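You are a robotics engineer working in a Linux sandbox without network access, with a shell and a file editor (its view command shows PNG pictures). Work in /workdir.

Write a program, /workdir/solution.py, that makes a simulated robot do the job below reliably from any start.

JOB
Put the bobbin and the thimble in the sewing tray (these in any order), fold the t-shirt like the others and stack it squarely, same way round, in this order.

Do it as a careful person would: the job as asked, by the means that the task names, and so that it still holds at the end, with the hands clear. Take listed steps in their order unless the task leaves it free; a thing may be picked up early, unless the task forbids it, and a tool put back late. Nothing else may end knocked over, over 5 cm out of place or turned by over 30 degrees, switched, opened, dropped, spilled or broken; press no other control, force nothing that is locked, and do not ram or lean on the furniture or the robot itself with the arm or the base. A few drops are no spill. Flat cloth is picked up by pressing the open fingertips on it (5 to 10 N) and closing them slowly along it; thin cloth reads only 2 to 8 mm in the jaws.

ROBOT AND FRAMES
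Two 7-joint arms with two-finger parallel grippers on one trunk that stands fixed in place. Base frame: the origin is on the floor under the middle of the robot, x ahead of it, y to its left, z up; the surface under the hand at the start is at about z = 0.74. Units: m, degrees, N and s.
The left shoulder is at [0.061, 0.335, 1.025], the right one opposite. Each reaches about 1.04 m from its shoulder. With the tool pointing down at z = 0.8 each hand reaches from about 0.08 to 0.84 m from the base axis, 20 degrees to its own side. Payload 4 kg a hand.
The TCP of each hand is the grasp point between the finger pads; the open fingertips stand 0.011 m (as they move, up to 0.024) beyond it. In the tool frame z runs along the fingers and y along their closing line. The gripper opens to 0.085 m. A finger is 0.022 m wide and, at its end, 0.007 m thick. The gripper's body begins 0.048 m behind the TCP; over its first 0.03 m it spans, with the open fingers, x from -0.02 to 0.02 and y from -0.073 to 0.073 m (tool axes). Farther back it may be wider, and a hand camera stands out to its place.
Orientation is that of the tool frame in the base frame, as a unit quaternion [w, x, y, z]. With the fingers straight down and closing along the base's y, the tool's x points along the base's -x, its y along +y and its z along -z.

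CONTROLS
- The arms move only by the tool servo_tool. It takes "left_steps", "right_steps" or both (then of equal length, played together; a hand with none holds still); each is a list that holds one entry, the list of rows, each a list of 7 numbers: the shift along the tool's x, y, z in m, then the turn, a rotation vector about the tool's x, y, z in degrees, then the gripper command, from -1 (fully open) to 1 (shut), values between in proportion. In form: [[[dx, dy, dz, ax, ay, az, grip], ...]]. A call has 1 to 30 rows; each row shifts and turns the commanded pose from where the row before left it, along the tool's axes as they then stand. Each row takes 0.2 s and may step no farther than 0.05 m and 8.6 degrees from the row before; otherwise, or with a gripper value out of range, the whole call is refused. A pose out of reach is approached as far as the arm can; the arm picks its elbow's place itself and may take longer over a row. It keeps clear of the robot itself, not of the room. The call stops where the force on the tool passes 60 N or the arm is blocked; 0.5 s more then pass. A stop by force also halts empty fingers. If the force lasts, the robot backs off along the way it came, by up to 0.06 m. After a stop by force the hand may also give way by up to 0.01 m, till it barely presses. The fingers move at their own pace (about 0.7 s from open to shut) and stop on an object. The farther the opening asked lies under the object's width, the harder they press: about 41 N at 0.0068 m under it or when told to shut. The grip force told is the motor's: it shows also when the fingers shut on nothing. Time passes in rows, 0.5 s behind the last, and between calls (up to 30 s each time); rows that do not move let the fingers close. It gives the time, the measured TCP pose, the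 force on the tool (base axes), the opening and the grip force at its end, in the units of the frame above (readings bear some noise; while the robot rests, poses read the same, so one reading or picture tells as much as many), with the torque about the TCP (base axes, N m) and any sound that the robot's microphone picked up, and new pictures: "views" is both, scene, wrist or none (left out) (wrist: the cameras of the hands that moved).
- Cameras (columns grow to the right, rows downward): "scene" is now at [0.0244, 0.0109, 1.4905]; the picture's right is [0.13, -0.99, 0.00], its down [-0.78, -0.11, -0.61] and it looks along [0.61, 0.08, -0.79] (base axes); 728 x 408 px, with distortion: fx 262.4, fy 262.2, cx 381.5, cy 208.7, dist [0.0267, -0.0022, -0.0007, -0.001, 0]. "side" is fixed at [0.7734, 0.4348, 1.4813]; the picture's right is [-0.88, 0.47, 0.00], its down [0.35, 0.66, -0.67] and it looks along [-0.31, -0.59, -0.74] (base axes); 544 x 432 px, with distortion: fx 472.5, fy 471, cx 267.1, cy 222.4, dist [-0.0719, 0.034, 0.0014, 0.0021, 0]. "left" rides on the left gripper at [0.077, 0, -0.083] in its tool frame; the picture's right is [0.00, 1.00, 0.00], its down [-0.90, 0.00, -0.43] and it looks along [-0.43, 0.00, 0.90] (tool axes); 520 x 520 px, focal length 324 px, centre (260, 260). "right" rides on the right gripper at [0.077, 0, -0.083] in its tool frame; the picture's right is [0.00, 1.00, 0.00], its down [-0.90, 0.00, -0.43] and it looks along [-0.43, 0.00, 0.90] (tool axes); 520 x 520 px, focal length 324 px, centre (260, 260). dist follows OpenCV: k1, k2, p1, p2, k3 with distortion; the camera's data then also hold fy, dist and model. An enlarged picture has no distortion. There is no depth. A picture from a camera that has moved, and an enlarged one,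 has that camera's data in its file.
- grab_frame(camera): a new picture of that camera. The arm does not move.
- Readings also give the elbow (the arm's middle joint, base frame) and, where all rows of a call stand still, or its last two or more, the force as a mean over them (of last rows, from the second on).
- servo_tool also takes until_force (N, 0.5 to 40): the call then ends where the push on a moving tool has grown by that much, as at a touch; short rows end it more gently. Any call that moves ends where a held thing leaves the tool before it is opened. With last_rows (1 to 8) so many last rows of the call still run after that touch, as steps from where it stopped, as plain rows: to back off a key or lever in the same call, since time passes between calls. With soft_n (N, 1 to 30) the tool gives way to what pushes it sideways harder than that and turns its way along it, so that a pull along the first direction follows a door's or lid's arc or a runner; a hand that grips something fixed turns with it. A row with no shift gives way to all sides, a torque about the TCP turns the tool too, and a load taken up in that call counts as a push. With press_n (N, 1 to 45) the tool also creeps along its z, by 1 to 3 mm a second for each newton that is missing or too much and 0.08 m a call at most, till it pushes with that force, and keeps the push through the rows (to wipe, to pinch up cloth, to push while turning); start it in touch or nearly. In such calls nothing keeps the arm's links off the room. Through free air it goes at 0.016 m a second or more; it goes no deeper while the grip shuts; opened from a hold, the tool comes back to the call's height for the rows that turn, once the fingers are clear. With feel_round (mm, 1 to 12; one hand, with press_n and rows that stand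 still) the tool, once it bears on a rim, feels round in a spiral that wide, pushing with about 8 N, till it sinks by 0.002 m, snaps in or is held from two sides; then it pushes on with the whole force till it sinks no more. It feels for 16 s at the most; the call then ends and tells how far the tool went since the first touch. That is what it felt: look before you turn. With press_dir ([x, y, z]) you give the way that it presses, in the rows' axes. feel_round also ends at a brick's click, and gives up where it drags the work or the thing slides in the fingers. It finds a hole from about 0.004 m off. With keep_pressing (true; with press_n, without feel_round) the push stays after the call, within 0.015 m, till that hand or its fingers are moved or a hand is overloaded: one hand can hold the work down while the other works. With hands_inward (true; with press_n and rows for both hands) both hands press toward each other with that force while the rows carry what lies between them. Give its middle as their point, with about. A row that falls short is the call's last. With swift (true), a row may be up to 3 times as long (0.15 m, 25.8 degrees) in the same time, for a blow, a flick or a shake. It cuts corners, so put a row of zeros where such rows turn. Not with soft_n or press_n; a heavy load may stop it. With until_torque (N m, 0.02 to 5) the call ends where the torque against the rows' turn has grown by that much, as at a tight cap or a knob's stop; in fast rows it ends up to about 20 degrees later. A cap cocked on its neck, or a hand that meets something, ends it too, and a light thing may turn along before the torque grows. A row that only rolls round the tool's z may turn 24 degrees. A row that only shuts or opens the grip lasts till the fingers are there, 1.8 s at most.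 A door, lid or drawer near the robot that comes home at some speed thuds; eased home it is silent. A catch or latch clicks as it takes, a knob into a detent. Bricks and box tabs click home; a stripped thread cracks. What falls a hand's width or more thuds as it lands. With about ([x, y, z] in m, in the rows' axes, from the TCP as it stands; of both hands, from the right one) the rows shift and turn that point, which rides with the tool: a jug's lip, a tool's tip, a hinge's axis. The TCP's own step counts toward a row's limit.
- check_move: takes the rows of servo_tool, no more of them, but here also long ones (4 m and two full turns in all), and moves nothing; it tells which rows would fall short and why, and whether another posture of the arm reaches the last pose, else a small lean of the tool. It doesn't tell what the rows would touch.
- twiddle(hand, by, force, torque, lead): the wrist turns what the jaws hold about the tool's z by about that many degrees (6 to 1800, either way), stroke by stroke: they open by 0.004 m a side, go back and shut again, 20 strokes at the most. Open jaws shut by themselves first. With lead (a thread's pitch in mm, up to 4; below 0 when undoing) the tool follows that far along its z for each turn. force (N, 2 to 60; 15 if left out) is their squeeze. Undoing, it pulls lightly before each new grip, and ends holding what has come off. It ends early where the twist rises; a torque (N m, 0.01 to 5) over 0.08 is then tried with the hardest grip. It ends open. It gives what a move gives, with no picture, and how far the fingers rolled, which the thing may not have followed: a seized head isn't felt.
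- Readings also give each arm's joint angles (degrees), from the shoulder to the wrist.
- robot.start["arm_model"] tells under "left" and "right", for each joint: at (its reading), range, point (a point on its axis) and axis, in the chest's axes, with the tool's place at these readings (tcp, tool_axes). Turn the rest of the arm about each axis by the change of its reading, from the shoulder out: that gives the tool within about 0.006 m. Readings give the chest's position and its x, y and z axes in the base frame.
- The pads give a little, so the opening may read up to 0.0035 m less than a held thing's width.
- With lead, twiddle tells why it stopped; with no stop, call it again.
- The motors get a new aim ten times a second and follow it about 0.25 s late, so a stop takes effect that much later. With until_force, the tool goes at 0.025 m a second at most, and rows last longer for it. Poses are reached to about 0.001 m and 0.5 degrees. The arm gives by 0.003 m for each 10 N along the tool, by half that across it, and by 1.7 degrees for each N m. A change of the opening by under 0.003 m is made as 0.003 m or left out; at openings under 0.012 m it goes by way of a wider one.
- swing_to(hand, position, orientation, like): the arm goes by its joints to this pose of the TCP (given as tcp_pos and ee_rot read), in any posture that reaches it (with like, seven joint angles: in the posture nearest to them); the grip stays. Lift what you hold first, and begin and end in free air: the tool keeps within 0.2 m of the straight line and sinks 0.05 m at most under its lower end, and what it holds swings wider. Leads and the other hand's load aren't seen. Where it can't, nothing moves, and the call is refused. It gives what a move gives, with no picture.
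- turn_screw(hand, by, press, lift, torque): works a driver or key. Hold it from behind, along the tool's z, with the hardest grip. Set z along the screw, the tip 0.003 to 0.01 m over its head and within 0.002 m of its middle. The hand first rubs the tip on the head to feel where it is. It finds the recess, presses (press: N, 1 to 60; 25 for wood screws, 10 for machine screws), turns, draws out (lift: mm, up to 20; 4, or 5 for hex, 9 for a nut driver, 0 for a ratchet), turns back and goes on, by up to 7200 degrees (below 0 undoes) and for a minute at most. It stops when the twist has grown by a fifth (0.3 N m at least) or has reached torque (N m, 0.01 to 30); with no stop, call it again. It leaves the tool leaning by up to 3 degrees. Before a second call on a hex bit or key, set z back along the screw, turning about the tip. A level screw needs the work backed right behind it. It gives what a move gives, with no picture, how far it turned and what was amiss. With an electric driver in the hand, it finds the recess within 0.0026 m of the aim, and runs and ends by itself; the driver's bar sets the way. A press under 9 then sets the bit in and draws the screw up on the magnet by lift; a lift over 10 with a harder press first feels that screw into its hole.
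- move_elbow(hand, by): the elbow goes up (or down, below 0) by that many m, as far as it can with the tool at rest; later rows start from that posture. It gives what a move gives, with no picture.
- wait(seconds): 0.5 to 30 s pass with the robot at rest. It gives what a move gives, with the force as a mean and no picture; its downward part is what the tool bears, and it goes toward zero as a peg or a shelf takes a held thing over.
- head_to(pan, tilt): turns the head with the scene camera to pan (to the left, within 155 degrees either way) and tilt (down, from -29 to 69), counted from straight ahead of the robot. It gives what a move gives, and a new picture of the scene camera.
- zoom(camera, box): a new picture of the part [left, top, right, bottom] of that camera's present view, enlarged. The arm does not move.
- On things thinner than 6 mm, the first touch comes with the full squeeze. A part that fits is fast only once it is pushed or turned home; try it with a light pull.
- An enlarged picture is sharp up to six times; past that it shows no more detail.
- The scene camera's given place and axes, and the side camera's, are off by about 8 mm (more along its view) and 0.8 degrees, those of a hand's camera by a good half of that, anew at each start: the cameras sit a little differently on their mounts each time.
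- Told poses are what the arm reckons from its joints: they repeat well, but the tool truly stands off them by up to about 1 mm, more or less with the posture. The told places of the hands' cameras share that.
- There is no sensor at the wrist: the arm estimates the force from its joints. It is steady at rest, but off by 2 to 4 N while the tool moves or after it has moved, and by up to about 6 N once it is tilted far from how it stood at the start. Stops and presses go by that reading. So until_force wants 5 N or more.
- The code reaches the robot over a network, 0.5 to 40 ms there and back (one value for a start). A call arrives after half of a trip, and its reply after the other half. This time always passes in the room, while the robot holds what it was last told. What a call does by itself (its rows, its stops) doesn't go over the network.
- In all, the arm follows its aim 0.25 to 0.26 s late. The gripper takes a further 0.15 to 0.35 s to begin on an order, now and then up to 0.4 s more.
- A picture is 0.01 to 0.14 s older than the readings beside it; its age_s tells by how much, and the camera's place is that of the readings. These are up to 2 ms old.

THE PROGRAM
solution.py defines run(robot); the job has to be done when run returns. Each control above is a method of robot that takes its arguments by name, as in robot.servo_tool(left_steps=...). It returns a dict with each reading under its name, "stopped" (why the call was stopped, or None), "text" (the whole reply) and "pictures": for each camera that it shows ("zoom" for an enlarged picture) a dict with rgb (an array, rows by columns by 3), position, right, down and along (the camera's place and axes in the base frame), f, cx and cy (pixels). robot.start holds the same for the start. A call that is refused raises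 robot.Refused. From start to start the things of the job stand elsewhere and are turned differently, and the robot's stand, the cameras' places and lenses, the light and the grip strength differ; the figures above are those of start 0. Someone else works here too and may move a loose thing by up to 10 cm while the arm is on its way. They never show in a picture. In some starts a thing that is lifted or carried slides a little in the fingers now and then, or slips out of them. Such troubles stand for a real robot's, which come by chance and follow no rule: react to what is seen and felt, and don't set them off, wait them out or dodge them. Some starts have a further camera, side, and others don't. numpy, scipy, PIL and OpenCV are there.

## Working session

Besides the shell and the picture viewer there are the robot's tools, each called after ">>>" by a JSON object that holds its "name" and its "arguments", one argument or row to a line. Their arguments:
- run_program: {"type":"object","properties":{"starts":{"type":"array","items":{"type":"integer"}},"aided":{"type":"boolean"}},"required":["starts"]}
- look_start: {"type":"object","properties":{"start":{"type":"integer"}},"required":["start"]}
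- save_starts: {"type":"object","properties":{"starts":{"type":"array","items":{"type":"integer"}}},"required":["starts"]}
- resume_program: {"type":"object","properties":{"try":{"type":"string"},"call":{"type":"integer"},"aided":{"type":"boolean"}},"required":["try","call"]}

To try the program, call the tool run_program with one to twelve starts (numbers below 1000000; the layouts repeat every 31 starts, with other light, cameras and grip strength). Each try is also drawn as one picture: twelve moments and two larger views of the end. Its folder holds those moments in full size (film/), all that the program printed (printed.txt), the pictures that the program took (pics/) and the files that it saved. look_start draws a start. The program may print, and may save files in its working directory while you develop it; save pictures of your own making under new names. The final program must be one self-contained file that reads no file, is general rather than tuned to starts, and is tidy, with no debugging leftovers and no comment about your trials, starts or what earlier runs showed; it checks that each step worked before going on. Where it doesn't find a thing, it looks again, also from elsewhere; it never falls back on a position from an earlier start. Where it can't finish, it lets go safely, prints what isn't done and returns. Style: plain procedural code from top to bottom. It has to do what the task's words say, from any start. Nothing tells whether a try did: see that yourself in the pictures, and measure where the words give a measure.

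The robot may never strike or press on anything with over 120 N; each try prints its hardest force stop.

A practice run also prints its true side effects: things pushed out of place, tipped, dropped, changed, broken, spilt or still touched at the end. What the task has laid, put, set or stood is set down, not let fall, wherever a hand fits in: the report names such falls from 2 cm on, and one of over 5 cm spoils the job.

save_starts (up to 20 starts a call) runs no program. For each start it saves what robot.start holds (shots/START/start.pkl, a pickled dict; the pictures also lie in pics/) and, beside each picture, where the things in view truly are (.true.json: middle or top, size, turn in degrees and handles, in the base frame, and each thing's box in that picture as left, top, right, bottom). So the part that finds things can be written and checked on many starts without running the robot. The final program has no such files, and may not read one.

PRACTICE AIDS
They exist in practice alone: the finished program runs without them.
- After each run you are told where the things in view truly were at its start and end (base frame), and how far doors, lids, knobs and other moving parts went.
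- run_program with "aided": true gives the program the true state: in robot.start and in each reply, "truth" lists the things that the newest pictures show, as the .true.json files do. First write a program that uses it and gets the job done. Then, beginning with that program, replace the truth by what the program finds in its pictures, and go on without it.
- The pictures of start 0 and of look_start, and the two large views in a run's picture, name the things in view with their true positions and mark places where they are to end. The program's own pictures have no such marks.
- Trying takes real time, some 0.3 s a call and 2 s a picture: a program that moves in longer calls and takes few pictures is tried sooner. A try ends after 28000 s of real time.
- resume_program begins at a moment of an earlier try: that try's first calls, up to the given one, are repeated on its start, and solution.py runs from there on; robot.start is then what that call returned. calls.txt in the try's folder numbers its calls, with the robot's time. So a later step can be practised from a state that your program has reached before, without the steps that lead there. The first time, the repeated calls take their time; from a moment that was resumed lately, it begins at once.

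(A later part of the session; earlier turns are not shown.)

>>> {"name": "run_program", "arguments": {
  "starts": [24,55,86,117,148,179,210,241,272,303,334,365]
}}

```text
start 24: the program ran to its end; ended at 393 s after 170 calls; force stops 0; side effects: none; picture: runs/036_start24/film.png
truly, at the start (base frame, m): bobbin middle [0.526, -0.02, 0.759], turned 74.0 degrees; tee tray top [0.482, 0.09, 0.744], turned 0.0 degrees; thimble middle [0.277, -0.133, 0.751], turned -174.0 degrees; baby t-shirt middle [0.555, -0.17, 0.763], its own corners (two of the hem, then the upper outer ends) [[0.618, -0.208, 0.775], [0.469, -0.236, 0.742], [0.524, -0.078, 0.741], [0.634, -0.188, 0.767]], the middle of its top edge [0.628, -0.203, 0.742], 25% lying open; sewing tray middle [0.482, 0.09, 0.754], turned 0.0 degrees; reel divider middle [0.443, 0.24, 0.771], turned 0.0 degrees; end cheek middle [0.405, 0.225, 0.771], turned 0.0 degrees; reel divider middle [0.481, 0.24, 0.771], turned 0.0 degrees; end cheek middle [0.519, 0.225, 0.771], turned 0.0 degrees; reel divider middle [0.367, 0.24, 0.771], turned 0.0 degrees; reel divider middle [0.557, 0.24, 0.771], turned 0.0 degrees; upright holder middle [0.462, 0.24, 0.747], turned 0.0 degrees; folded baby t-shirt middle [0.621, -0.421, 0.77], turned -85.0 degrees; folded baby t-shirt middle [0.631, -0.414, 0.75], turned -88.0 degrees
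truly, at the end (base frame, m): bobbin middle [0.51, 0.091, 0.763], turned 102.0 degrees; tee tray top [0.482, 0.09, 0.744], turned 0.0 degrees; thimble middle [0.456, 0.092, 0.755], turned -97.0 degrees; baby t-shirt middle [0.618, -0.413, 0.793], its own corners (two of the hem, then the upper outer ends) [[0.694, -0.359, 0.782], [0.656, -0.455, 0.781], [0.628, -0.405, 0.796], [0.602, -0.441, 0.792]], the middle of its top edge [0.69, -0.401, 0.782], 32% lying open; reel rod middle [0.4, 0.428, 0.764], turned -180.0 degrees; guide bar middle [0.336, 0.425, 0.764], turned -180.0 degrees; rod knob middle [0.367, 0.425, 0.759], turned -180.0 degrees; rod holder middle [0.367, 0.425, 0.752], turned -90.0 degrees; dispenser board middle [0.531, 0.425, 0.75], turned -90.0 degrees; reel divider middle [0.367, 0.24, 0.771], turned 0.0 degrees; reel divider middle [0.443, 0.24, 0.771], turned 0.0 degrees; end cheek middle [0.405, 0.225, 0.771], turned 0.0 degrees; reel divider middle [0.481, 0.24, 0.771], turned 0.0 degrees; folded baby t-shirt middle [0.622, -0.421, 0.77], turned -85.0 degrees; upright holder middle [0.462, 0.24, 0.747], turned 0.0 degrees; end cheek middle [0.519, 0.225, 0.771], turned 0.0 degrees

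start 55: the program ran to its end; ended at 503 s after 186 calls; force stops 0; side effects: none; picture: runs/036_start55/film.png
truly, at the start (base frame, m): bobbin middle [0.526, -0.02, 0.759], turned 74.0 degrees; tee tray top [0.482, 0.09, 0.744], turned 0.0 degrees; thimble middle [0.277, -0.133, 0.751], turned -174.0 degrees; baby t-shirt middle [0.555, -0.17, 0.763], its own corners (two of the hem, then the upper outer ends) [[0.618, -0.208, 0.775], [0.469, -0.237, 0.742], [0.524, -0.078, 0.741], [0.634, -0.188, 0.767]], the middle of its top edge [0.628, -0.203, 0.742], 25% lying open; sewing tray middle [0.482, 0.09, 0.754], turned 0.0 degrees; folded baby t-shirt middle [0.621, -0.421, 0.77], turned -85.0 degrees; reel divider middle [0.443, 0.24, 0.771], turned 0.0 degrees; end cheek middle [0.405, 0.225, 0.771], turned 0.0 degrees; reel divider middle [0.481, 0.24, 0.771], turned 0.0 degrees; end cheek middle [0.519, 0.225, 0.771], turned 0.0 degrees; folded baby t-shirt middle [0.631, -0.414, 0.75], turned -88.0 degrees; reel divider middle [0.367, 0.24, 0.771], turned 0.0 degrees; reel divider middle [0.557, 0.24, 0.771], turned 0.0 degrees; upright holder middle [0.462, 0.24, 0.747], turned 0.0 degrees
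truly, at the end (base frame, m): bobbin middle [0.51, 0.089, 0.763], turned 119.0 degrees; tee tray top [0.482, 0.09, 0.744], turned 0.0 degrees; thimble middle [0.456, 0.089, 0.755], turned -113.0 degrees; baby t-shirt middle [0.616, -0.412, 0.792], its own corners (two of the hem, then the upper outer ends) [[0.656, -0.333, 0.77], [0.663, -0.475, 0.781], [0.644, -0.422, 0.79], [0.625, -0.407, 0.784]], the middle of its top edge [0.695, -0.409, 0.782], 32% lying open; reel rod middle [0.4, 0.428, 0.764], turned -180.0 degrees; guide bar middle [0.336, 0.425, 0.764], turned -180.0 degrees; rod knob middle [0.368, 0.425, 0.759], turned -180.0 degrees; rod holder middle [0.367, 0.425, 0.752], turned -90.0 degrees; dispenser board middle [0.531, 0.425, 0.75], turned -90.0 degrees; reel divider middle [0.367, 0.24, 0.771], turned 0.0 degrees; reel divider middle [0.443, 0.24, 0.771], turned 0.0 degrees; end cheek middle [0.405, 0.225, 0.771], turned 0.0 degrees; reel divider middle [0.481, 0.24, 0.771], turned 0.0 degrees; folded baby t-shirt middle [0.621, -0.421, 0.77], turned -85.0 degrees; upright holder middle [0.462, 0.24, 0.747], turned 0.0 degrees; end cheek middle [0.519, 0.225, 0.771], turned 0.0 degrees

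start 86: the program ran to its end; ended at 420 s after 168 calls; force stops 0; side effects: none; picture: runs/036_start86/film.png
truly, at the start (base frame, m): bobbin middle [0.526, -0.02, 0.759], turned 74.0 degrees; tee tray top [0.482, 0.09, 0.744], turned 0.0 degrees; thimble middle [0.277, -0.133, 0.751], turned -174.0 degrees; baby t-shirt middle [0.555, -0.17, 0.763], its own corners (two of the hem, then the upper outer ends) [[0.618, -0.208, 0.775], [0.469, -0.237, 0.742], [0.524, -0.078, 0.741], [0.634, -0.188, 0.767]], the middle of its top edge [0.628, -0.203, 0.742], 25% lying open; sewing tray middle [0.482, 0.09, 0.754], turned 0.0 degrees; end cheek middle [0.519, 0.225, 0.771], turned 0.0 degrees; reel divider middle [0.557, 0.24, 0.771], turned 0.0 degrees; reel divider middle [0.481, 0.24, 0.771], turned 0.0 degrees; reel divider middle [0.443, 0.24, 0.771], turned 0.0 degrees; end cheek middle [0.405, 0.225, 0.771], turned 0.0 degrees; upright holder middle [0.462, 0.24, 0.747], turned 0.0 degrees; reel divider middle [0.367, 0.24, 0.771], turned 0.0 degrees; folded baby t-shirt middle [0.621, -0.421, 0.77], turned -85.0 degrees; folded baby t-shirt middle [0.631, -0.414, 0.75], turned -88.0 degrees; dispenser board middle [0.531, 0.425, 0.75], turned -90.0 degrees; dispenser leaflet middle [0.761, 0.425, 0.873], turned -90.0 degrees
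truly, at the end (base frame, m): bobbin middle [0.51, 0.089, 0.763], turned 103.0 degrees; tee tray top [0.482, 0.09, 0.744], turned 0.0 degrees; thimble middle [0.456, 0.089, 0.755], turned -114.0 degrees; baby t-shirt middle [0.624, -0.421, 0.793], its own corners (two of the hem, then the upper outer ends) [[0.655, -0.384, 0.782], [0.667, -0.475, 0.782], [0.642, -0.415, 0.807], [0.68, -0.411, 0.79]], the middle of its top edge [0.715, -0.396, 0.783], 32% lying open; reel rod middle [0.4, 0.428, 0.764], turned -180.0 degrees; guide bar middle [0.336, 0.425, 0.764], turned -180.0 degrees; rod knob middle [0.368, 0.425, 0.759], turned -180.0 degrees; rod holder middle [0.367, 0.425, 0.752], turned -90.0 degrees; dispenser board middle [0.531, 0.425, 0.75], turned -90.0 degrees; reel divider middle [0.367, 0.24, 0.771], turned 0.0 degrees; reel divider middle [0.443, 0.24, 0.771], turned 0.0 degrees; end cheek middle [0.405, 0.225, 0.771], turned 0.0 degrees; reel divider middle [0.481, 0.24, 0.771], turned 0.0 degrees; folded baby t-shirt middle [0.621, -0.421, 0.77], turned -85.0 degrees; upright holder middle [0.462, 0.24, 0.747], turned 0.0 degrees; end cheek middle [0.519, 0.225, 0.771], turned 0.0 degrees

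start 117: the program ran to its end; ended at 529 s after 194 calls; force stops 0; side effects: none; picture: runs/036_start117/film.png
truly, at the start (base frame, m): bobbin middle [0.526, -0.02, 0.759], turned 74.0 degrees; tee tray top [0.482, 0.09, 0.744], turned 0.0 degrees; thimble middle [0.277, -0.133, 0.751], turned -174.0 degrees; baby t-shirt middle [0.555, -0.17, 0.763], its own corners (two of the hem, then the upper outer ends) [[0.618, -0.208, 0.775], [0.469, -0.237, 0.742], [0.524, -0.078, 0.741], [0.634, -0.188, 0.767]], the middle of its top edge [0.628, -0.203, 0.742], 25% lying open; folded baby t-shirt middle [0.621, -0.421, 0.77], turned -85.0 degrees; folded baby t-shirt middle [0.631, -0.414, 0.75], turned -88.0 degrees; sewing tray middle [0.482, 0.09, 0.754], turned 0.0 degrees; reel divider middle [0.443, 0.24, 0.771], turned 0.0 degrees; end cheek middle [0.405, 0.225, 0.771], turned 0.0 degrees; reel divider middle [0.481, 0.24, 0.771], turned 0.0 degrees; end cheek middle [0.519, 0.225, 0.771], turned 0.0 degrees; reel divider middle [0.367, 0.24, 0.771], turned 0.0 degrees; reel divider middle [0.557, 0.24, 0.771], turned 0.0 degrees; upright holder middle [0.462, 0.24, 0.747], turned 0.0 degrees
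truly, at the end (base frame, m): bobbin middle [0.508, 0.089, 0.763], turned 119.0 degrees; tee tray top [0.482, 0.09, 0.744], turned 0.0 degrees; thimble middle [0.455, 0.089, 0.755], turned -131.0 degrees; baby t-shirt middle [0.62, -0.42, 0.792], its own corners (two of the hem, then the upper outer ends) [[0.689, -0.376, 0.788], [0.679, -0.482, 0.791], [0.631, -0.412, 0.804], [0.627, -0.458, 0.785]], the middle of its top edge [0.714, -0.397, 0.785], 31% lying open; reel rod middle [0.4, 0.428, 0.764], turned -180.0 degrees; guide bar middle [0.336, 0.425, 0.764], turned -180.0 degrees; rod knob middle [0.368, 0.425, 0.759], turned -180.0 degrees; rod holder middle [0.367, 0.425, 0.752], turned -90.0 degrees; dispenser board middle [0.531, 0.425, 0.75], turned -90.0 degrees; reel divider middle [0.367, 0.24, 0.771], turned 0.0 degrees; reel divider middle [0.443, 0.24, 0.771], turned 0.0 degrees; end cheek middle [0.405, 0.225, 0.771], turned 0.0 degrees; reel divider middle [0.481, 0.24, 0.771], turned 0.0 degrees; folded baby t-shirt middle [0.621, -0.421, 0.77], turned -85.0 degrees; upright holder middle [0.462, 0.24, 0.747], turned 0.0 degrees; end cheek middle [0.519, 0.225, 0.771], turned 0.0 degrees

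start 148: the program ran to its end; ended at 521 s after 185 calls; force stops 0; side effects: none; picture: runs/036_start148/film.png
truly, at the start (base frame, m): bobbin middle [0.526, -0.02, 0.759], turned 74.0 degrees; tee tray top [0.482, 0.09, 0.744], turned 0.0 degrees; thimble middle [0.277, -0.133, 0.751], turned -174.0 degrees; baby t-shirt middle [0.555, -0.17, 0.763], its own corners (two of the hem, then the upper outer ends) [[0.618, -0.208, 0.775], [0.469, -0.236, 0.742], [0.524, -0.078, 0.741], [0.634, -0.188, 0.767]], the middle of its top edge [0.628, -0.203, 0.742], 25% lying open; folded baby t-shirt middle [0.621, -0.421, 0.77], turned -85.0 degrees; sewing tray middle [0.482, 0.09, 0.754], turned 0.0 degrees; folded baby t-shirt middle [0.631, -0.414, 0.75], turned -88.0 degrees; reel divider middle [0.443, 0.24, 0.771], turned 0.0 degrees; end cheek middle [0.405, 0.225, 0.771], turned 0.0 degrees; reel divider middle [0.481, 0.24, 0.771], turned 0.0 degrees; end cheek middle [0.519, 0.225, 0.771], turned 0.0 degrees; reel divider middle [0.367, 0.24, 0.771], turned 0.0 degrees; reel divider middle [0.557, 0.24, 0.771], turned 0.0 degrees; upright holder middle [0.462, 0.24, 0.747], turned 0.0 degrees
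truly, at the end (base frame, m): bobbin middle [0.509, 0.09, 0.763], turned 118.0 degrees; tee tray top [0.482, 0.09, 0.744], turned 0.0 degrees; thimble middle [0.455, 0.09, 0.755], turned -143.0 degrees; baby t-shirt middle [0.625, -0.414, 0.793], its own corners (two of the hem, then the upper outer ends) [[0.683, -0.33, 0.781], [0.659, -0.44, 0.782], [0.658, -0.427, 0.803], [0.65, -0.433, 0.805]], the middle of its top edge [0.704, -0.412, 0.782], 31% lying open; reel rod middle [0.4, 0.428, 0.764], turned -180.0 degrees; guide bar middle [0.336, 0.425, 0.764], turned -180.0 degrees; rod knob middle [0.367, 0.425, 0.759], turned -180.0 degrees; rod holder middle [0.367, 0.425, 0.752], turned -90.0 degrees; dispenser board middle [0.531, 0.425, 0.75], turned -90.0 degrees; reel divider middle [0.367, 0.24, 0.771], turned 0.0 degrees; reel divider middle [0.443, 0.24, 0.771], turned 0.0 degrees; end cheek middle [0.405, 0.225, 0.771], turned 0.0 degrees; reel divider middle [0.481, 0.24, 0.771], turned 0.0 degrees; folded baby t-shirt middle [0.622, -0.421, 0.77], turned -85.0 degrees; upright holder middle [0.462, 0.24, 0.747], turned 0.0 degrees; end cheek middle [0.519, 0.225, 0.771], turned 0.0 degrees

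start 179: the program ran to its end; ended at 521 s after 198 calls; force stops 0; side effects: none; picture: runs/036_start179/film.png
truly, at the start (base frame, m): bobbin middle [0.526, -0.02, 0.759], turned 74.0 degrees; tee tray top [0.482, 0.09, 0.744], turned 0.0 degrees; thimble middle [0.277, -0.133, 0.751], turned -174.0 degrees; baby t-shirt middle [0.555, -0.17, 0.763], its own corners (two of the hem, then the upper outer ends) [[0.618, -0.208, 0.775], [0.469, -0.237, 0.742], [0.524, -0.078, 0.741], [0.634, -0.188, 0.767]], the middle of its top edge [0.628, -0.203, 0.742], 25% lying open; sewing tray middle [0.482, 0.09, 0.754], turned 0.0 degrees; reel divider middle [0.443, 0.24, 0.771], turned 0.0 degrees; end cheek middle [0.405, 0.225, 0.771], turned 0.0 degrees; reel divider middle [0.481, 0.24, 0.771], turned 0.0 degrees; end cheek middle [0.519, 0.225, 0.771], turned 0.0 degrees; reel divider middle [0.367, 0.24, 0.771], turned 0.0 degrees; reel divider middle [0.557, 0.24, 0.771], turned 0.0 degrees; upright holder middle [0.462, 0.24, 0.747], turned 0.0 degrees; folded baby t-shirt middle [0.621, -0.421, 0.77], turned -85.0 degrees; folded baby t-shirt middle [0.631, -0.414, 0.75], turned -88.0 degrees
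truly, at the end (base frame, m): bobbin middle [0.51, 0.09, 0.763], turned 103.0 degrees; tee tray top [0.482, 0.09, 0.744], turned 0.0 degrees; thimble middle [0.455, 0.091, 0.755], turned -113.0 degrees; baby t-shirt middle [0.608, -0.428, 0.792], its own corners (two of the hem, then the upper outer ends) [[0.69, -0.342, 0.78], [0.67, -0.477, 0.788], [0.603, -0.423, 0.79], [0.609, -0.483, 0.794]], the middle of its top edge [0.701, -0.433, 0.782], 32% lying open; reel rod middle [0.4, 0.428, 0.764], turned -180.0 degrees; guide bar middle [0.336, 0.425, 0.764], turned -180.0 degrees; rod knob middle [0.368, 0.425, 0.759], turned -180.0 degrees; rod holder middle [0.367, 0.425, 0.752], turned -90.0 degrees; dispenser board middle [0.531, 0.425, 0.75], turned -90.0 degrees; reel divider middle [0.367, 0.24, 0.771], turned 0.0 degrees; reel divider middle [0.443, 0.24, 0.771], turned 0.0 degrees; end cheek middle [0.405, 0.225, 0.771], turned 0.0 degrees; reel divider middle [0.481, 0.24, 0.771], turned 0.0 degrees; folded baby t-shirt middle [0.621, -0.421, 0.77], turned -85.0 degrees; upright holder middle [0.462, 0.24, 0.747], turned 0.0 degrees; end cheek middle [0.519, 0.225, 0.771], turned 0.0 degrees

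start 210: the program ran to its end; ended at 534 s after 193 calls; force stops 0; side effects: none; picture: runs/036_start210/film.png
truly, at the start (base frame, m): bobbin middle [0.526, -0.02, 0.759], turned 74.0 degrees; tee tray top [0.482, 0.09, 0.744], turned 0.0 degrees; thimble middle [0.277, -0.133, 0.751], turned -174.0 degrees; baby t-shirt middle [0.555, -0.17, 0.763], its own corners (two of the hem, then the upper outer ends) [[0.618, -0.208, 0.775], [0.469, -0.236, 0.742], [0.524, -0.078, 0.741], [0.634, -0.188, 0.767]], the middle of its top edge [0.628, -0.203, 0.742], 25% lying open; sewing tray middle [0.482, 0.09, 0.754], turned 0.0 degrees; end cheek middle [0.519, 0.225, 0.771], turned 0.0 degrees; reel divider middle [0.557, 0.24, 0.771], turned 0.0 degrees; reel divider middle [0.481, 0.24, 0.771], turned 0.0 degrees; reel divider middle [0.443, 0.24, 0.771], turned 0.0 degrees; end cheek middle [0.405, 0.225, 0.771], turned 0.0 degrees; upright holder middle [0.462, 0.24, 0.747], turned 0.0 degrees; folded baby t-shirt middle [0.621, -0.421, 0.77], turned -85.0 degrees; folded baby t-shirt middle [0.631, -0.414, 0.75], turned -88.0 degrees; reel divider middle [0.367, 0.24, 0.771], turned 0.0 degrees; dispenser board middle [0.531, 0.425, 0.75], turned -90.0 degrees; dispenser leaflet middle [0.761, 0.425, 0.873], turned -90.0 degrees
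truly, at the end (base frame, m): bobbin middle [0.508, 0.091, 0.763], turned 100.0 degrees; tee tray top [0.482, 0.09, 0.744], turned 0.0 degrees; thimble middle [0.455, 0.09, 0.755], turned 111.0 degrees; baby t-shirt middle [0.632, -0.422, 0.791], its own corners (two of the hem, then the upper outer ends) [[0.662, -0.396, 0.782], [0.654, -0.457, 0.782], [0.613, -0.414, 0.786], [0.723, -0.359, 0.743]], the middle of its top edge [0.715, -0.415, 0.771], 32% lying open; reel rod middle [0.4, 0.428, 0.764], turned -180.0 degrees; guide bar middle [0.336, 0.425, 0.764], turned -180.0 degrees; rod knob middle [0.367, 0.425, 0.759], turned -180.0 degrees; rod holder middle [0.367, 0.425, 0.752], turned -90.0 degrees; dispenser board middle [0.531, 0.425, 0.75], turned -90.0 degrees; reel divider middle [0.367, 0.24, 0.771], turned 0.0 degrees; reel divider middle [0.443, 0.24, 0.771], turned 0.0 degrees; end cheek middle [0.405, 0.225, 0.771], turned 0.0 degrees; reel divider middle [0.481, 0.24, 0.771], turned 0.0 degrees; folded baby t-shirt middle [0.622, -0.421, 0.77], turned -85.0 degrees; upright holder middle [0.462, 0.24, 0.747], turned 0.0 degrees; end cheek middle [0.519, 0.225, 0.771], turned 0.0 degrees

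start 241: the program ran to its end; ended at 507 s after 191 calls; force stops 0; side effects: none; picture: runs/036_start241/film.png
truly, at the start (base frame, m): bobbin middle [0.526, -0.02, 0.759], turned 74.0 degrees; tee tray top [0.482, 0.09, 0.744], turned 0.0 degrees; thimble middle [0.277, -0.133, 0.751], turned -174.0 degrees; baby t-shirt middle [0.555, -0.17, 0.763], its own corners (two of the hem, then the upper outer ends) [[0.618, -0.208, 0.775], [0.469, -0.236, 0.742], [0.524, -0.078, 0.741], [0.634, -0.188, 0.767]], the middle of its top edge [0.628, -0.203, 0.742], 25% lying open; folded baby t-shirt middle [0.621, -0.421, 0.77], turned -85.0 degrees; folded baby t-shirt middle [0.631, -0.414, 0.75], turned -88.0 degrees; sewing tray middle [0.482, 0.09, 0.754], turned 0.0 degrees; reel divider middle [0.443, 0.24, 0.771], turned 0.0 degrees; end cheek middle [0.405, 0.225, 0.771], turned 0.0 degrees; reel divider middle [0.481, 0.24, 0.771], turned 0.0 degrees; end cheek middle [0.519, 0.225, 0.771], turned 0.0 degrees; reel divider middle [0.367, 0.24, 0.771], turned 0.0 degrees; reel divider middle [0.557, 0.24, 0.771], turned 0.0 degrees; upright holder middle [0.462, 0.24, 0.747], turned 0.0 degrees
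truly, at the end (base frame, m): bobbin middle [0.513, 0.121, 0.763], turned 105.0 degrees; tee tray top [0.484, 0.11, 0.744], turned 3.0 degrees; thimble middle [0.456, 0.109, 0.755], turned -110.0 degrees; baby t-shirt middle [0.606, -0.423, 0.792], its own corners (two of the hem, then the upper outer ends) [[0.684, -0.34, 0.785], [0.632, -0.496, 0.781], [0.616, -0.432, 0.787], [0.621, -0.415, 0.79]], the middle of its top edge [0.685, -0.409, 0.784], 33% lying open; reel rod middle [0.4, 0.428, 0.764], turned -180.0 degrees; guide bar middle [0.336, 0.425, 0.764], turned -180.0 degrees; rod knob middle [0.367, 0.425, 0.759], turned -180.0 degrees; rod holder middle [0.367, 0.425, 0.752], turned -90.0 degrees; dispenser board middle [0.531, 0.425, 0.75], turned -90.0 degrees; reel divider middle [0.367, 0.24, 0.771], turned 0.0 degrees; reel divider middle [0.443, 0.24, 0.771], turned 0.0 degrees; end cheek middle [0.405, 0.225, 0.771], turned 0.0 degrees; reel divider middle [0.481, 0.24, 0.771], turned 0.0 degrees; folded baby t-shirt middle [0.622, -0.421, 0.77], turned -85.0 degrees; upright holder middle [0.462, 0.24, 0.747], turned 0.0 degrees; end cheek middle [0.519, 0.225, 0.771], turned 0.0 degrees

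start 272: the program ran to its end; ended at 542 s after 197 calls; force stops 0; side effects: none; picture: runs/036_start272/film.png
truly, at the start (base frame, m): bobbin middle [0.526, -0.02, 0.759], turned 74.0 degrees; tee tray top [0.482, 0.09, 0.744], turned 0.0 degrees; thimble middle [0.277, -0.133, 0.751], turned -174.0 degrees; baby t-shirt middle [0.555, -0.17, 0.763], its own corners (two of the hem, then the upper outer ends) [[0.618, -0.208, 0.775], [0.469, -0.237, 0.742], [0.524, -0.078, 0.741], [0.634, -0.188, 0.767]], the middle of its top edge [0.628, -0.203, 0.742], 25% lying open; end cheek middle [0.519, 0.225, 0.771], turned 0.0 degrees; folded baby t-shirt middle [0.621, -0.421, 0.77], turned -85.0 degrees; reel divider middle [0.557, 0.24, 0.771], turned 0.0 degrees; reel divider middle [0.481, 0.24, 0.771], turned 0.0 degrees; sewing tray middle [0.482, 0.09, 0.754], turned 0.0 degrees; reel divider middle [0.443, 0.24, 0.771], turned 0.0 degrees; folded baby t-shirt middle [0.631, -0.414, 0.75], turned -88.0 degrees; end cheek middle [0.405, 0.225, 0.771], turned 0.0 degrees; upright holder middle [0.462, 0.24, 0.747], turned 0.0 degrees; reel divider middle [0.367, 0.24, 0.771], turned 0.0 degrees; dispenser board middle [0.531, 0.425, 0.75], turned -90.0 degrees; dispenser leaflet middle [0.761, 0.425, 0.873], turned -90.0 degrees
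truly, at the end (base frame, m): bobbin middle [0.509, 0.088, 0.763], turned 119.0 degrees; tee tray top [0.482, 0.09, 0.744], turned 0.0 degrees; thimble middle [0.456, 0.089, 0.755], turned -96.0 degrees; baby t-shirt middle [0.604, -0.424, 0.792], its own corners (two of the hem, then the upper outer ends) [[0.689, -0.358, 0.785], [0.676, -0.481, 0.785], [0.622, -0.432, 0.8], [0.619, -0.421, 0.791]], the middle of its top edge [0.697, -0.418, 0.79], 29% lying open; reel rod middle [0.4, 0.428, 0.764], turned -180.0 degrees; guide bar middle [0.336, 0.425, 0.764], turned -180.0 degrees; rod knob middle [0.368, 0.425, 0.759], turned -180.0 degrees; rod holder middle [0.367, 0.425, 0.752], turned -90.0 degrees; dispenser board middle [0.531, 0.425, 0.75], turned -90.0 degrees; reel divider middle [0.367, 0.24, 0.771], turned 0.0 degrees; reel divider middle [0.443, 0.24, 0.771], turned 0.0 degrees; end cheek middle [0.405, 0.225, 0.771], turned 0.0 degrees; reel divider middle [0.481, 0.24, 0.771], turned 0.0 degrees; folded baby t-shirt middle [0.621, -0.421, 0.77], turned -85.0 degrees; upright holder middle [0.462, 0.24, 0.747], turned 0.0 degrees; end cheek middle [0.519, 0.225, 0.771], turned 0.0 degrees

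start 303: the program ran to its end; ended at 524 s after 191 calls; force stops 0; side effects: none; picture: runs/036_start303/film.png
truly, at the start (base frame, m): bobbin middle [0.526, -0.02, 0.759], turned 74.0 degrees; tee tray top [0.482, 0.09, 0.744], turned 0.0 degrees; thimble middle [0.277, -0.133, 0.751], turned -174.0 degrees; baby t-shirt middle [0.555, -0.17, 0.763], its own corners (two of the hem, then the upper outer ends) [[0.618, -0.208, 0.775], [0.469, -0.237, 0.742], [0.524, -0.078, 0.741], [0.634, -0.188, 0.767]], the middle of its top edge [0.628, -0.203, 0.742], 25% lying open; sewing tray middle [0.482, 0.09, 0.754], turned 0.0 degrees; folded baby t-shirt middle [0.621, -0.421, 0.77], turned -85.0 degrees; reel divider middle [0.443, 0.24, 0.771], turned 0.0 degrees; end cheek middle [0.405, 0.225, 0.771], turned 0.0 degrees; reel divider middle [0.481, 0.24, 0.771], turned 0.0 degrees; end cheek middle [0.519, 0.225, 0.771], turned 0.0 degrees; folded baby t-shirt middle [0.631, -0.414, 0.75], turned -88.0 degrees; reel divider middle [0.367, 0.24, 0.771], turned 0.0 degrees; reel divider middle [0.557, 0.24, 0.771], turned 0.0 degrees; upright holder middle [0.462, 0.24, 0.747], turned 0.0 degrees
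truly, at the end (base frame, m): bobbin middle [0.512, 0.09, 0.763], turned 103.0 degrees; tee tray top [0.482, 0.09, 0.744], turned 0.0 degrees; thimble middle [0.456, 0.089, 0.755], turned -100.0 degrees; baby t-shirt middle [0.612, -0.415, 0.794], its own corners (two of the hem, then the upper outer ends) [[0.675, -0.366, 0.783], [0.666, -0.477, 0.782], [0.617, -0.41, 0.806], [0.662, -0.408, 0.786]], the middle of its top edge [0.688, -0.42, 0.782], 29% lying open; reel rod middle [0.4, 0.428, 0.764], turned -180.0 degrees; guide bar middle [0.336, 0.425, 0.764], turned -180.0 degrees; rod knob middle [0.368, 0.425, 0.759], turned -180.0 degrees; rod holder middle [0.367, 0.425, 0.752], turned -90.0 degrees; dispenser board middle [0.531, 0.425, 0.75], turned -90.0 degrees; reel divider middle [0.367, 0.24, 0.771], turned 0.0 degrees; reel divider middle [0.443, 0.24, 0.771], turned 0.0 degrees; end cheek middle [0.405, 0.225, 0.771], turned 0.0 degrees; reel divider middle [0.481, 0.24, 0.771], turned 0.0 degrees; folded baby t-shirt middle [0.621, -0.421, 0.77], turned -85.0 degrees; upright holder middle [0.462, 0.24, 0.747], turned 0.0 degrees; end cheek middle [0.519, 0.225, 0.771], turned 0.0 degrees

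start 334: the program ran to its end; ended at 540 s after 190 calls; force stops 0; side effects: none; picture: runs/036_start334/film.png
truly, at the start (base frame, m): bobbin middle [0.526, -0.02, 0.759], turned 74.0 degrees; tee tray top [0.482, 0.09, 0.744], turned 0.0 degrees; thimble middle [0.277, -0.133, 0.751], turned -174.0 degrees; baby t-shirt middle [0.555, -0.17, 0.763], its own corners (two of the hem, then the upper outer ends) [[0.618, -0.208, 0.775], [0.469, -0.237, 0.742], [0.524, -0.078, 0.741], [0.634, -0.188, 0.767]], the middle of its top edge [0.628, -0.203, 0.742], 25% lying open; sewing tray middle [0.482, 0.09, 0.754], turned 0.0 degrees; folded baby t-shirt middle [0.621, -0.421, 0.77], turned -85.0 degrees; reel divider middle [0.443, 0.24, 0.771], turned 0.0 degrees; end cheek middle [0.405, 0.225, 0.771], turned 0.0 degrees; reel divider middle [0.481, 0.24, 0.771], turned 0.0 degrees; end cheek middle [0.519, 0.225, 0.771], turned 0.0 degrees; folded baby t-shirt middle [0.631, -0.414, 0.75], turned -88.0 degrees; reel divider middle [0.367, 0.24, 0.771], turned 0.0 degrees; reel divider middle [0.557, 0.24, 0.771], turned 0.0 degrees; upright holder middle [0.462, 0.24, 0.747], turned 0.0 degrees
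truly, at the end (base frame, m): bobbin middle [0.511, 0.089, 0.763], turned 119.0 degrees; tee tray top [0.482, 0.09, 0.744], turned 0.0 degrees; thimble middle [0.458, 0.089, 0.755], turned -144.0 degrees; baby t-shirt middle [0.607, -0.424, 0.792], its own corners (two of the hem, then the upper outer ends) [[0.679, -0.359, 0.788], [0.685, -0.492, 0.782], [0.631, -0.444, 0.799], [0.603, -0.435, 0.789]], the middle of its top edge [0.693, -0.417, 0.782], 32% lying open; reel rod middle [0.4, 0.428, 0.764], turned -180.0 degrees; guide bar middle [0.336, 0.425, 0.764], turned -180.0 degrees; rod knob middle [0.368, 0.425, 0.759], turned -180.0 degrees; rod holder middle [0.367, 0.425, 0.752], turned -90.0 degrees; dispenser board middle [0.531, 0.425, 0.75], turned -90.0 degrees; reel divider middle [0.367, 0.24, 0.771], turned 0.0 degrees; reel divider middle [0.443, 0.24, 0.771], turned 0.0 degrees; end cheek middle [0.405, 0.225, 0.771], turned 0.0 degrees; reel divider middle [0.481, 0.24, 0.771], turned 0.0 degrees; folded baby t-shirt middle [0.621, -0.421, 0.77], turned -85.0 degrees; upright holder middle [0.462, 0.24, 0.747], turned 0.0 degrees; end cheek middle [0.519, 0.225, 0.771], turned 0.0 degrees

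start 365: the program ran to its end; ended at 533 s after 186 calls; force stops 0; side effects: none; picture: runs/036_start365/film.png
truly, at the start (base frame, m): bobbin middle [0.526, -0.02, 0.759], turned 74.0 degrees; tee tray top [0.482, 0.09, 0.744], turned 0.0 degrees; thimble middle [0.277, -0.133, 0.751], turned -174.0 degrees; baby t-shirt middle [0.555, -0.17, 0.763], its own corners (two of the hem, then the upper outer ends) [[0.618, -0.208, 0.775], [0.469, -0.236, 0.742], [0.524, -0.078, 0.741], [0.634, -0.188, 0.767]], the middle of its top edge [0.628, -0.203, 0.742], 25% lying open; sewing tray middle [0.482, 0.09, 0.754], turned 0.0 degrees; reel divider middle [0.443, 0.24, 0.771], turned 0.0 degrees; end cheek middle [0.405, 0.225, 0.771], turned 0.0 degrees; reel divider middle [0.481, 0.24, 0.771], turned 0.0 degrees; end cheek middle [0.519, 0.225, 0.771], turned 0.0 degrees; reel divider middle [0.367, 0.24, 0.771], turned 0.0 degrees; reel divider middle [0.557, 0.24, 0.771], turned 0.0 degrees; upright holder middle [0.462, 0.24, 0.747], turned 0.0 degrees; folded baby t-shirt middle [0.621, -0.421, 0.77], turned -85.0 degrees; folded baby t-shirt middle [0.631, -0.414, 0.75], turned -88.0 degrees
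truly, at the end (base frame, m): bobbin middle [0.51, 0.088, 0.763], turned 103.0 degrees; tee tray top [0.482, 0.09, 0.744], turned 0.0 degrees; thimble middle [0.457, 0.089, 0.755], turned -113.0 degrees; baby t-shirt middle [0.606, -0.423, 0.793], its own corners (two of the hem, then the upper outer ends) [[0.677, -0.398, 0.783], [0.648, -0.481, 0.782], [0.619, -0.405, 0.799], [0.614, -0.467, 0.786]], the middle of its top edge [0.703, -0.416, 0.786], 30% lying open; reel rod middle [0.4, 0.428, 0.764], turned -180.0 degrees; guide bar middle [0.336, 0.425, 0.764], turned -180.0 degrees; rod knob middle [0.367, 0.425, 0.759], turned -180.0 degrees; rod holder middle [0.367, 0.425, 0.752], turned -90.0 degrees; dispenser board middle [0.531, 0.425, 0.75], turned -90.0 degrees; reel divider middle [0.367, 0.24, 0.771], turned 0.0 degrees; reel divider middle [0.443, 0.24, 0.771], turned 0.0 degrees; end cheek middle [0.405, 0.225, 0.771], turned 0.0 degrees; reel divider middle [0.481, 0.24, 0.771], turned 0.0 degrees; folded baby t-shirt middle [0.622, -0.421, 0.77], turned -85.0 degrees; upright holder middle [0.462, 0.24, 0.747], turned 0.0 degrees; end cheek middle [0.519, 0.225, 0.771], turned 0.0 degrees
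```

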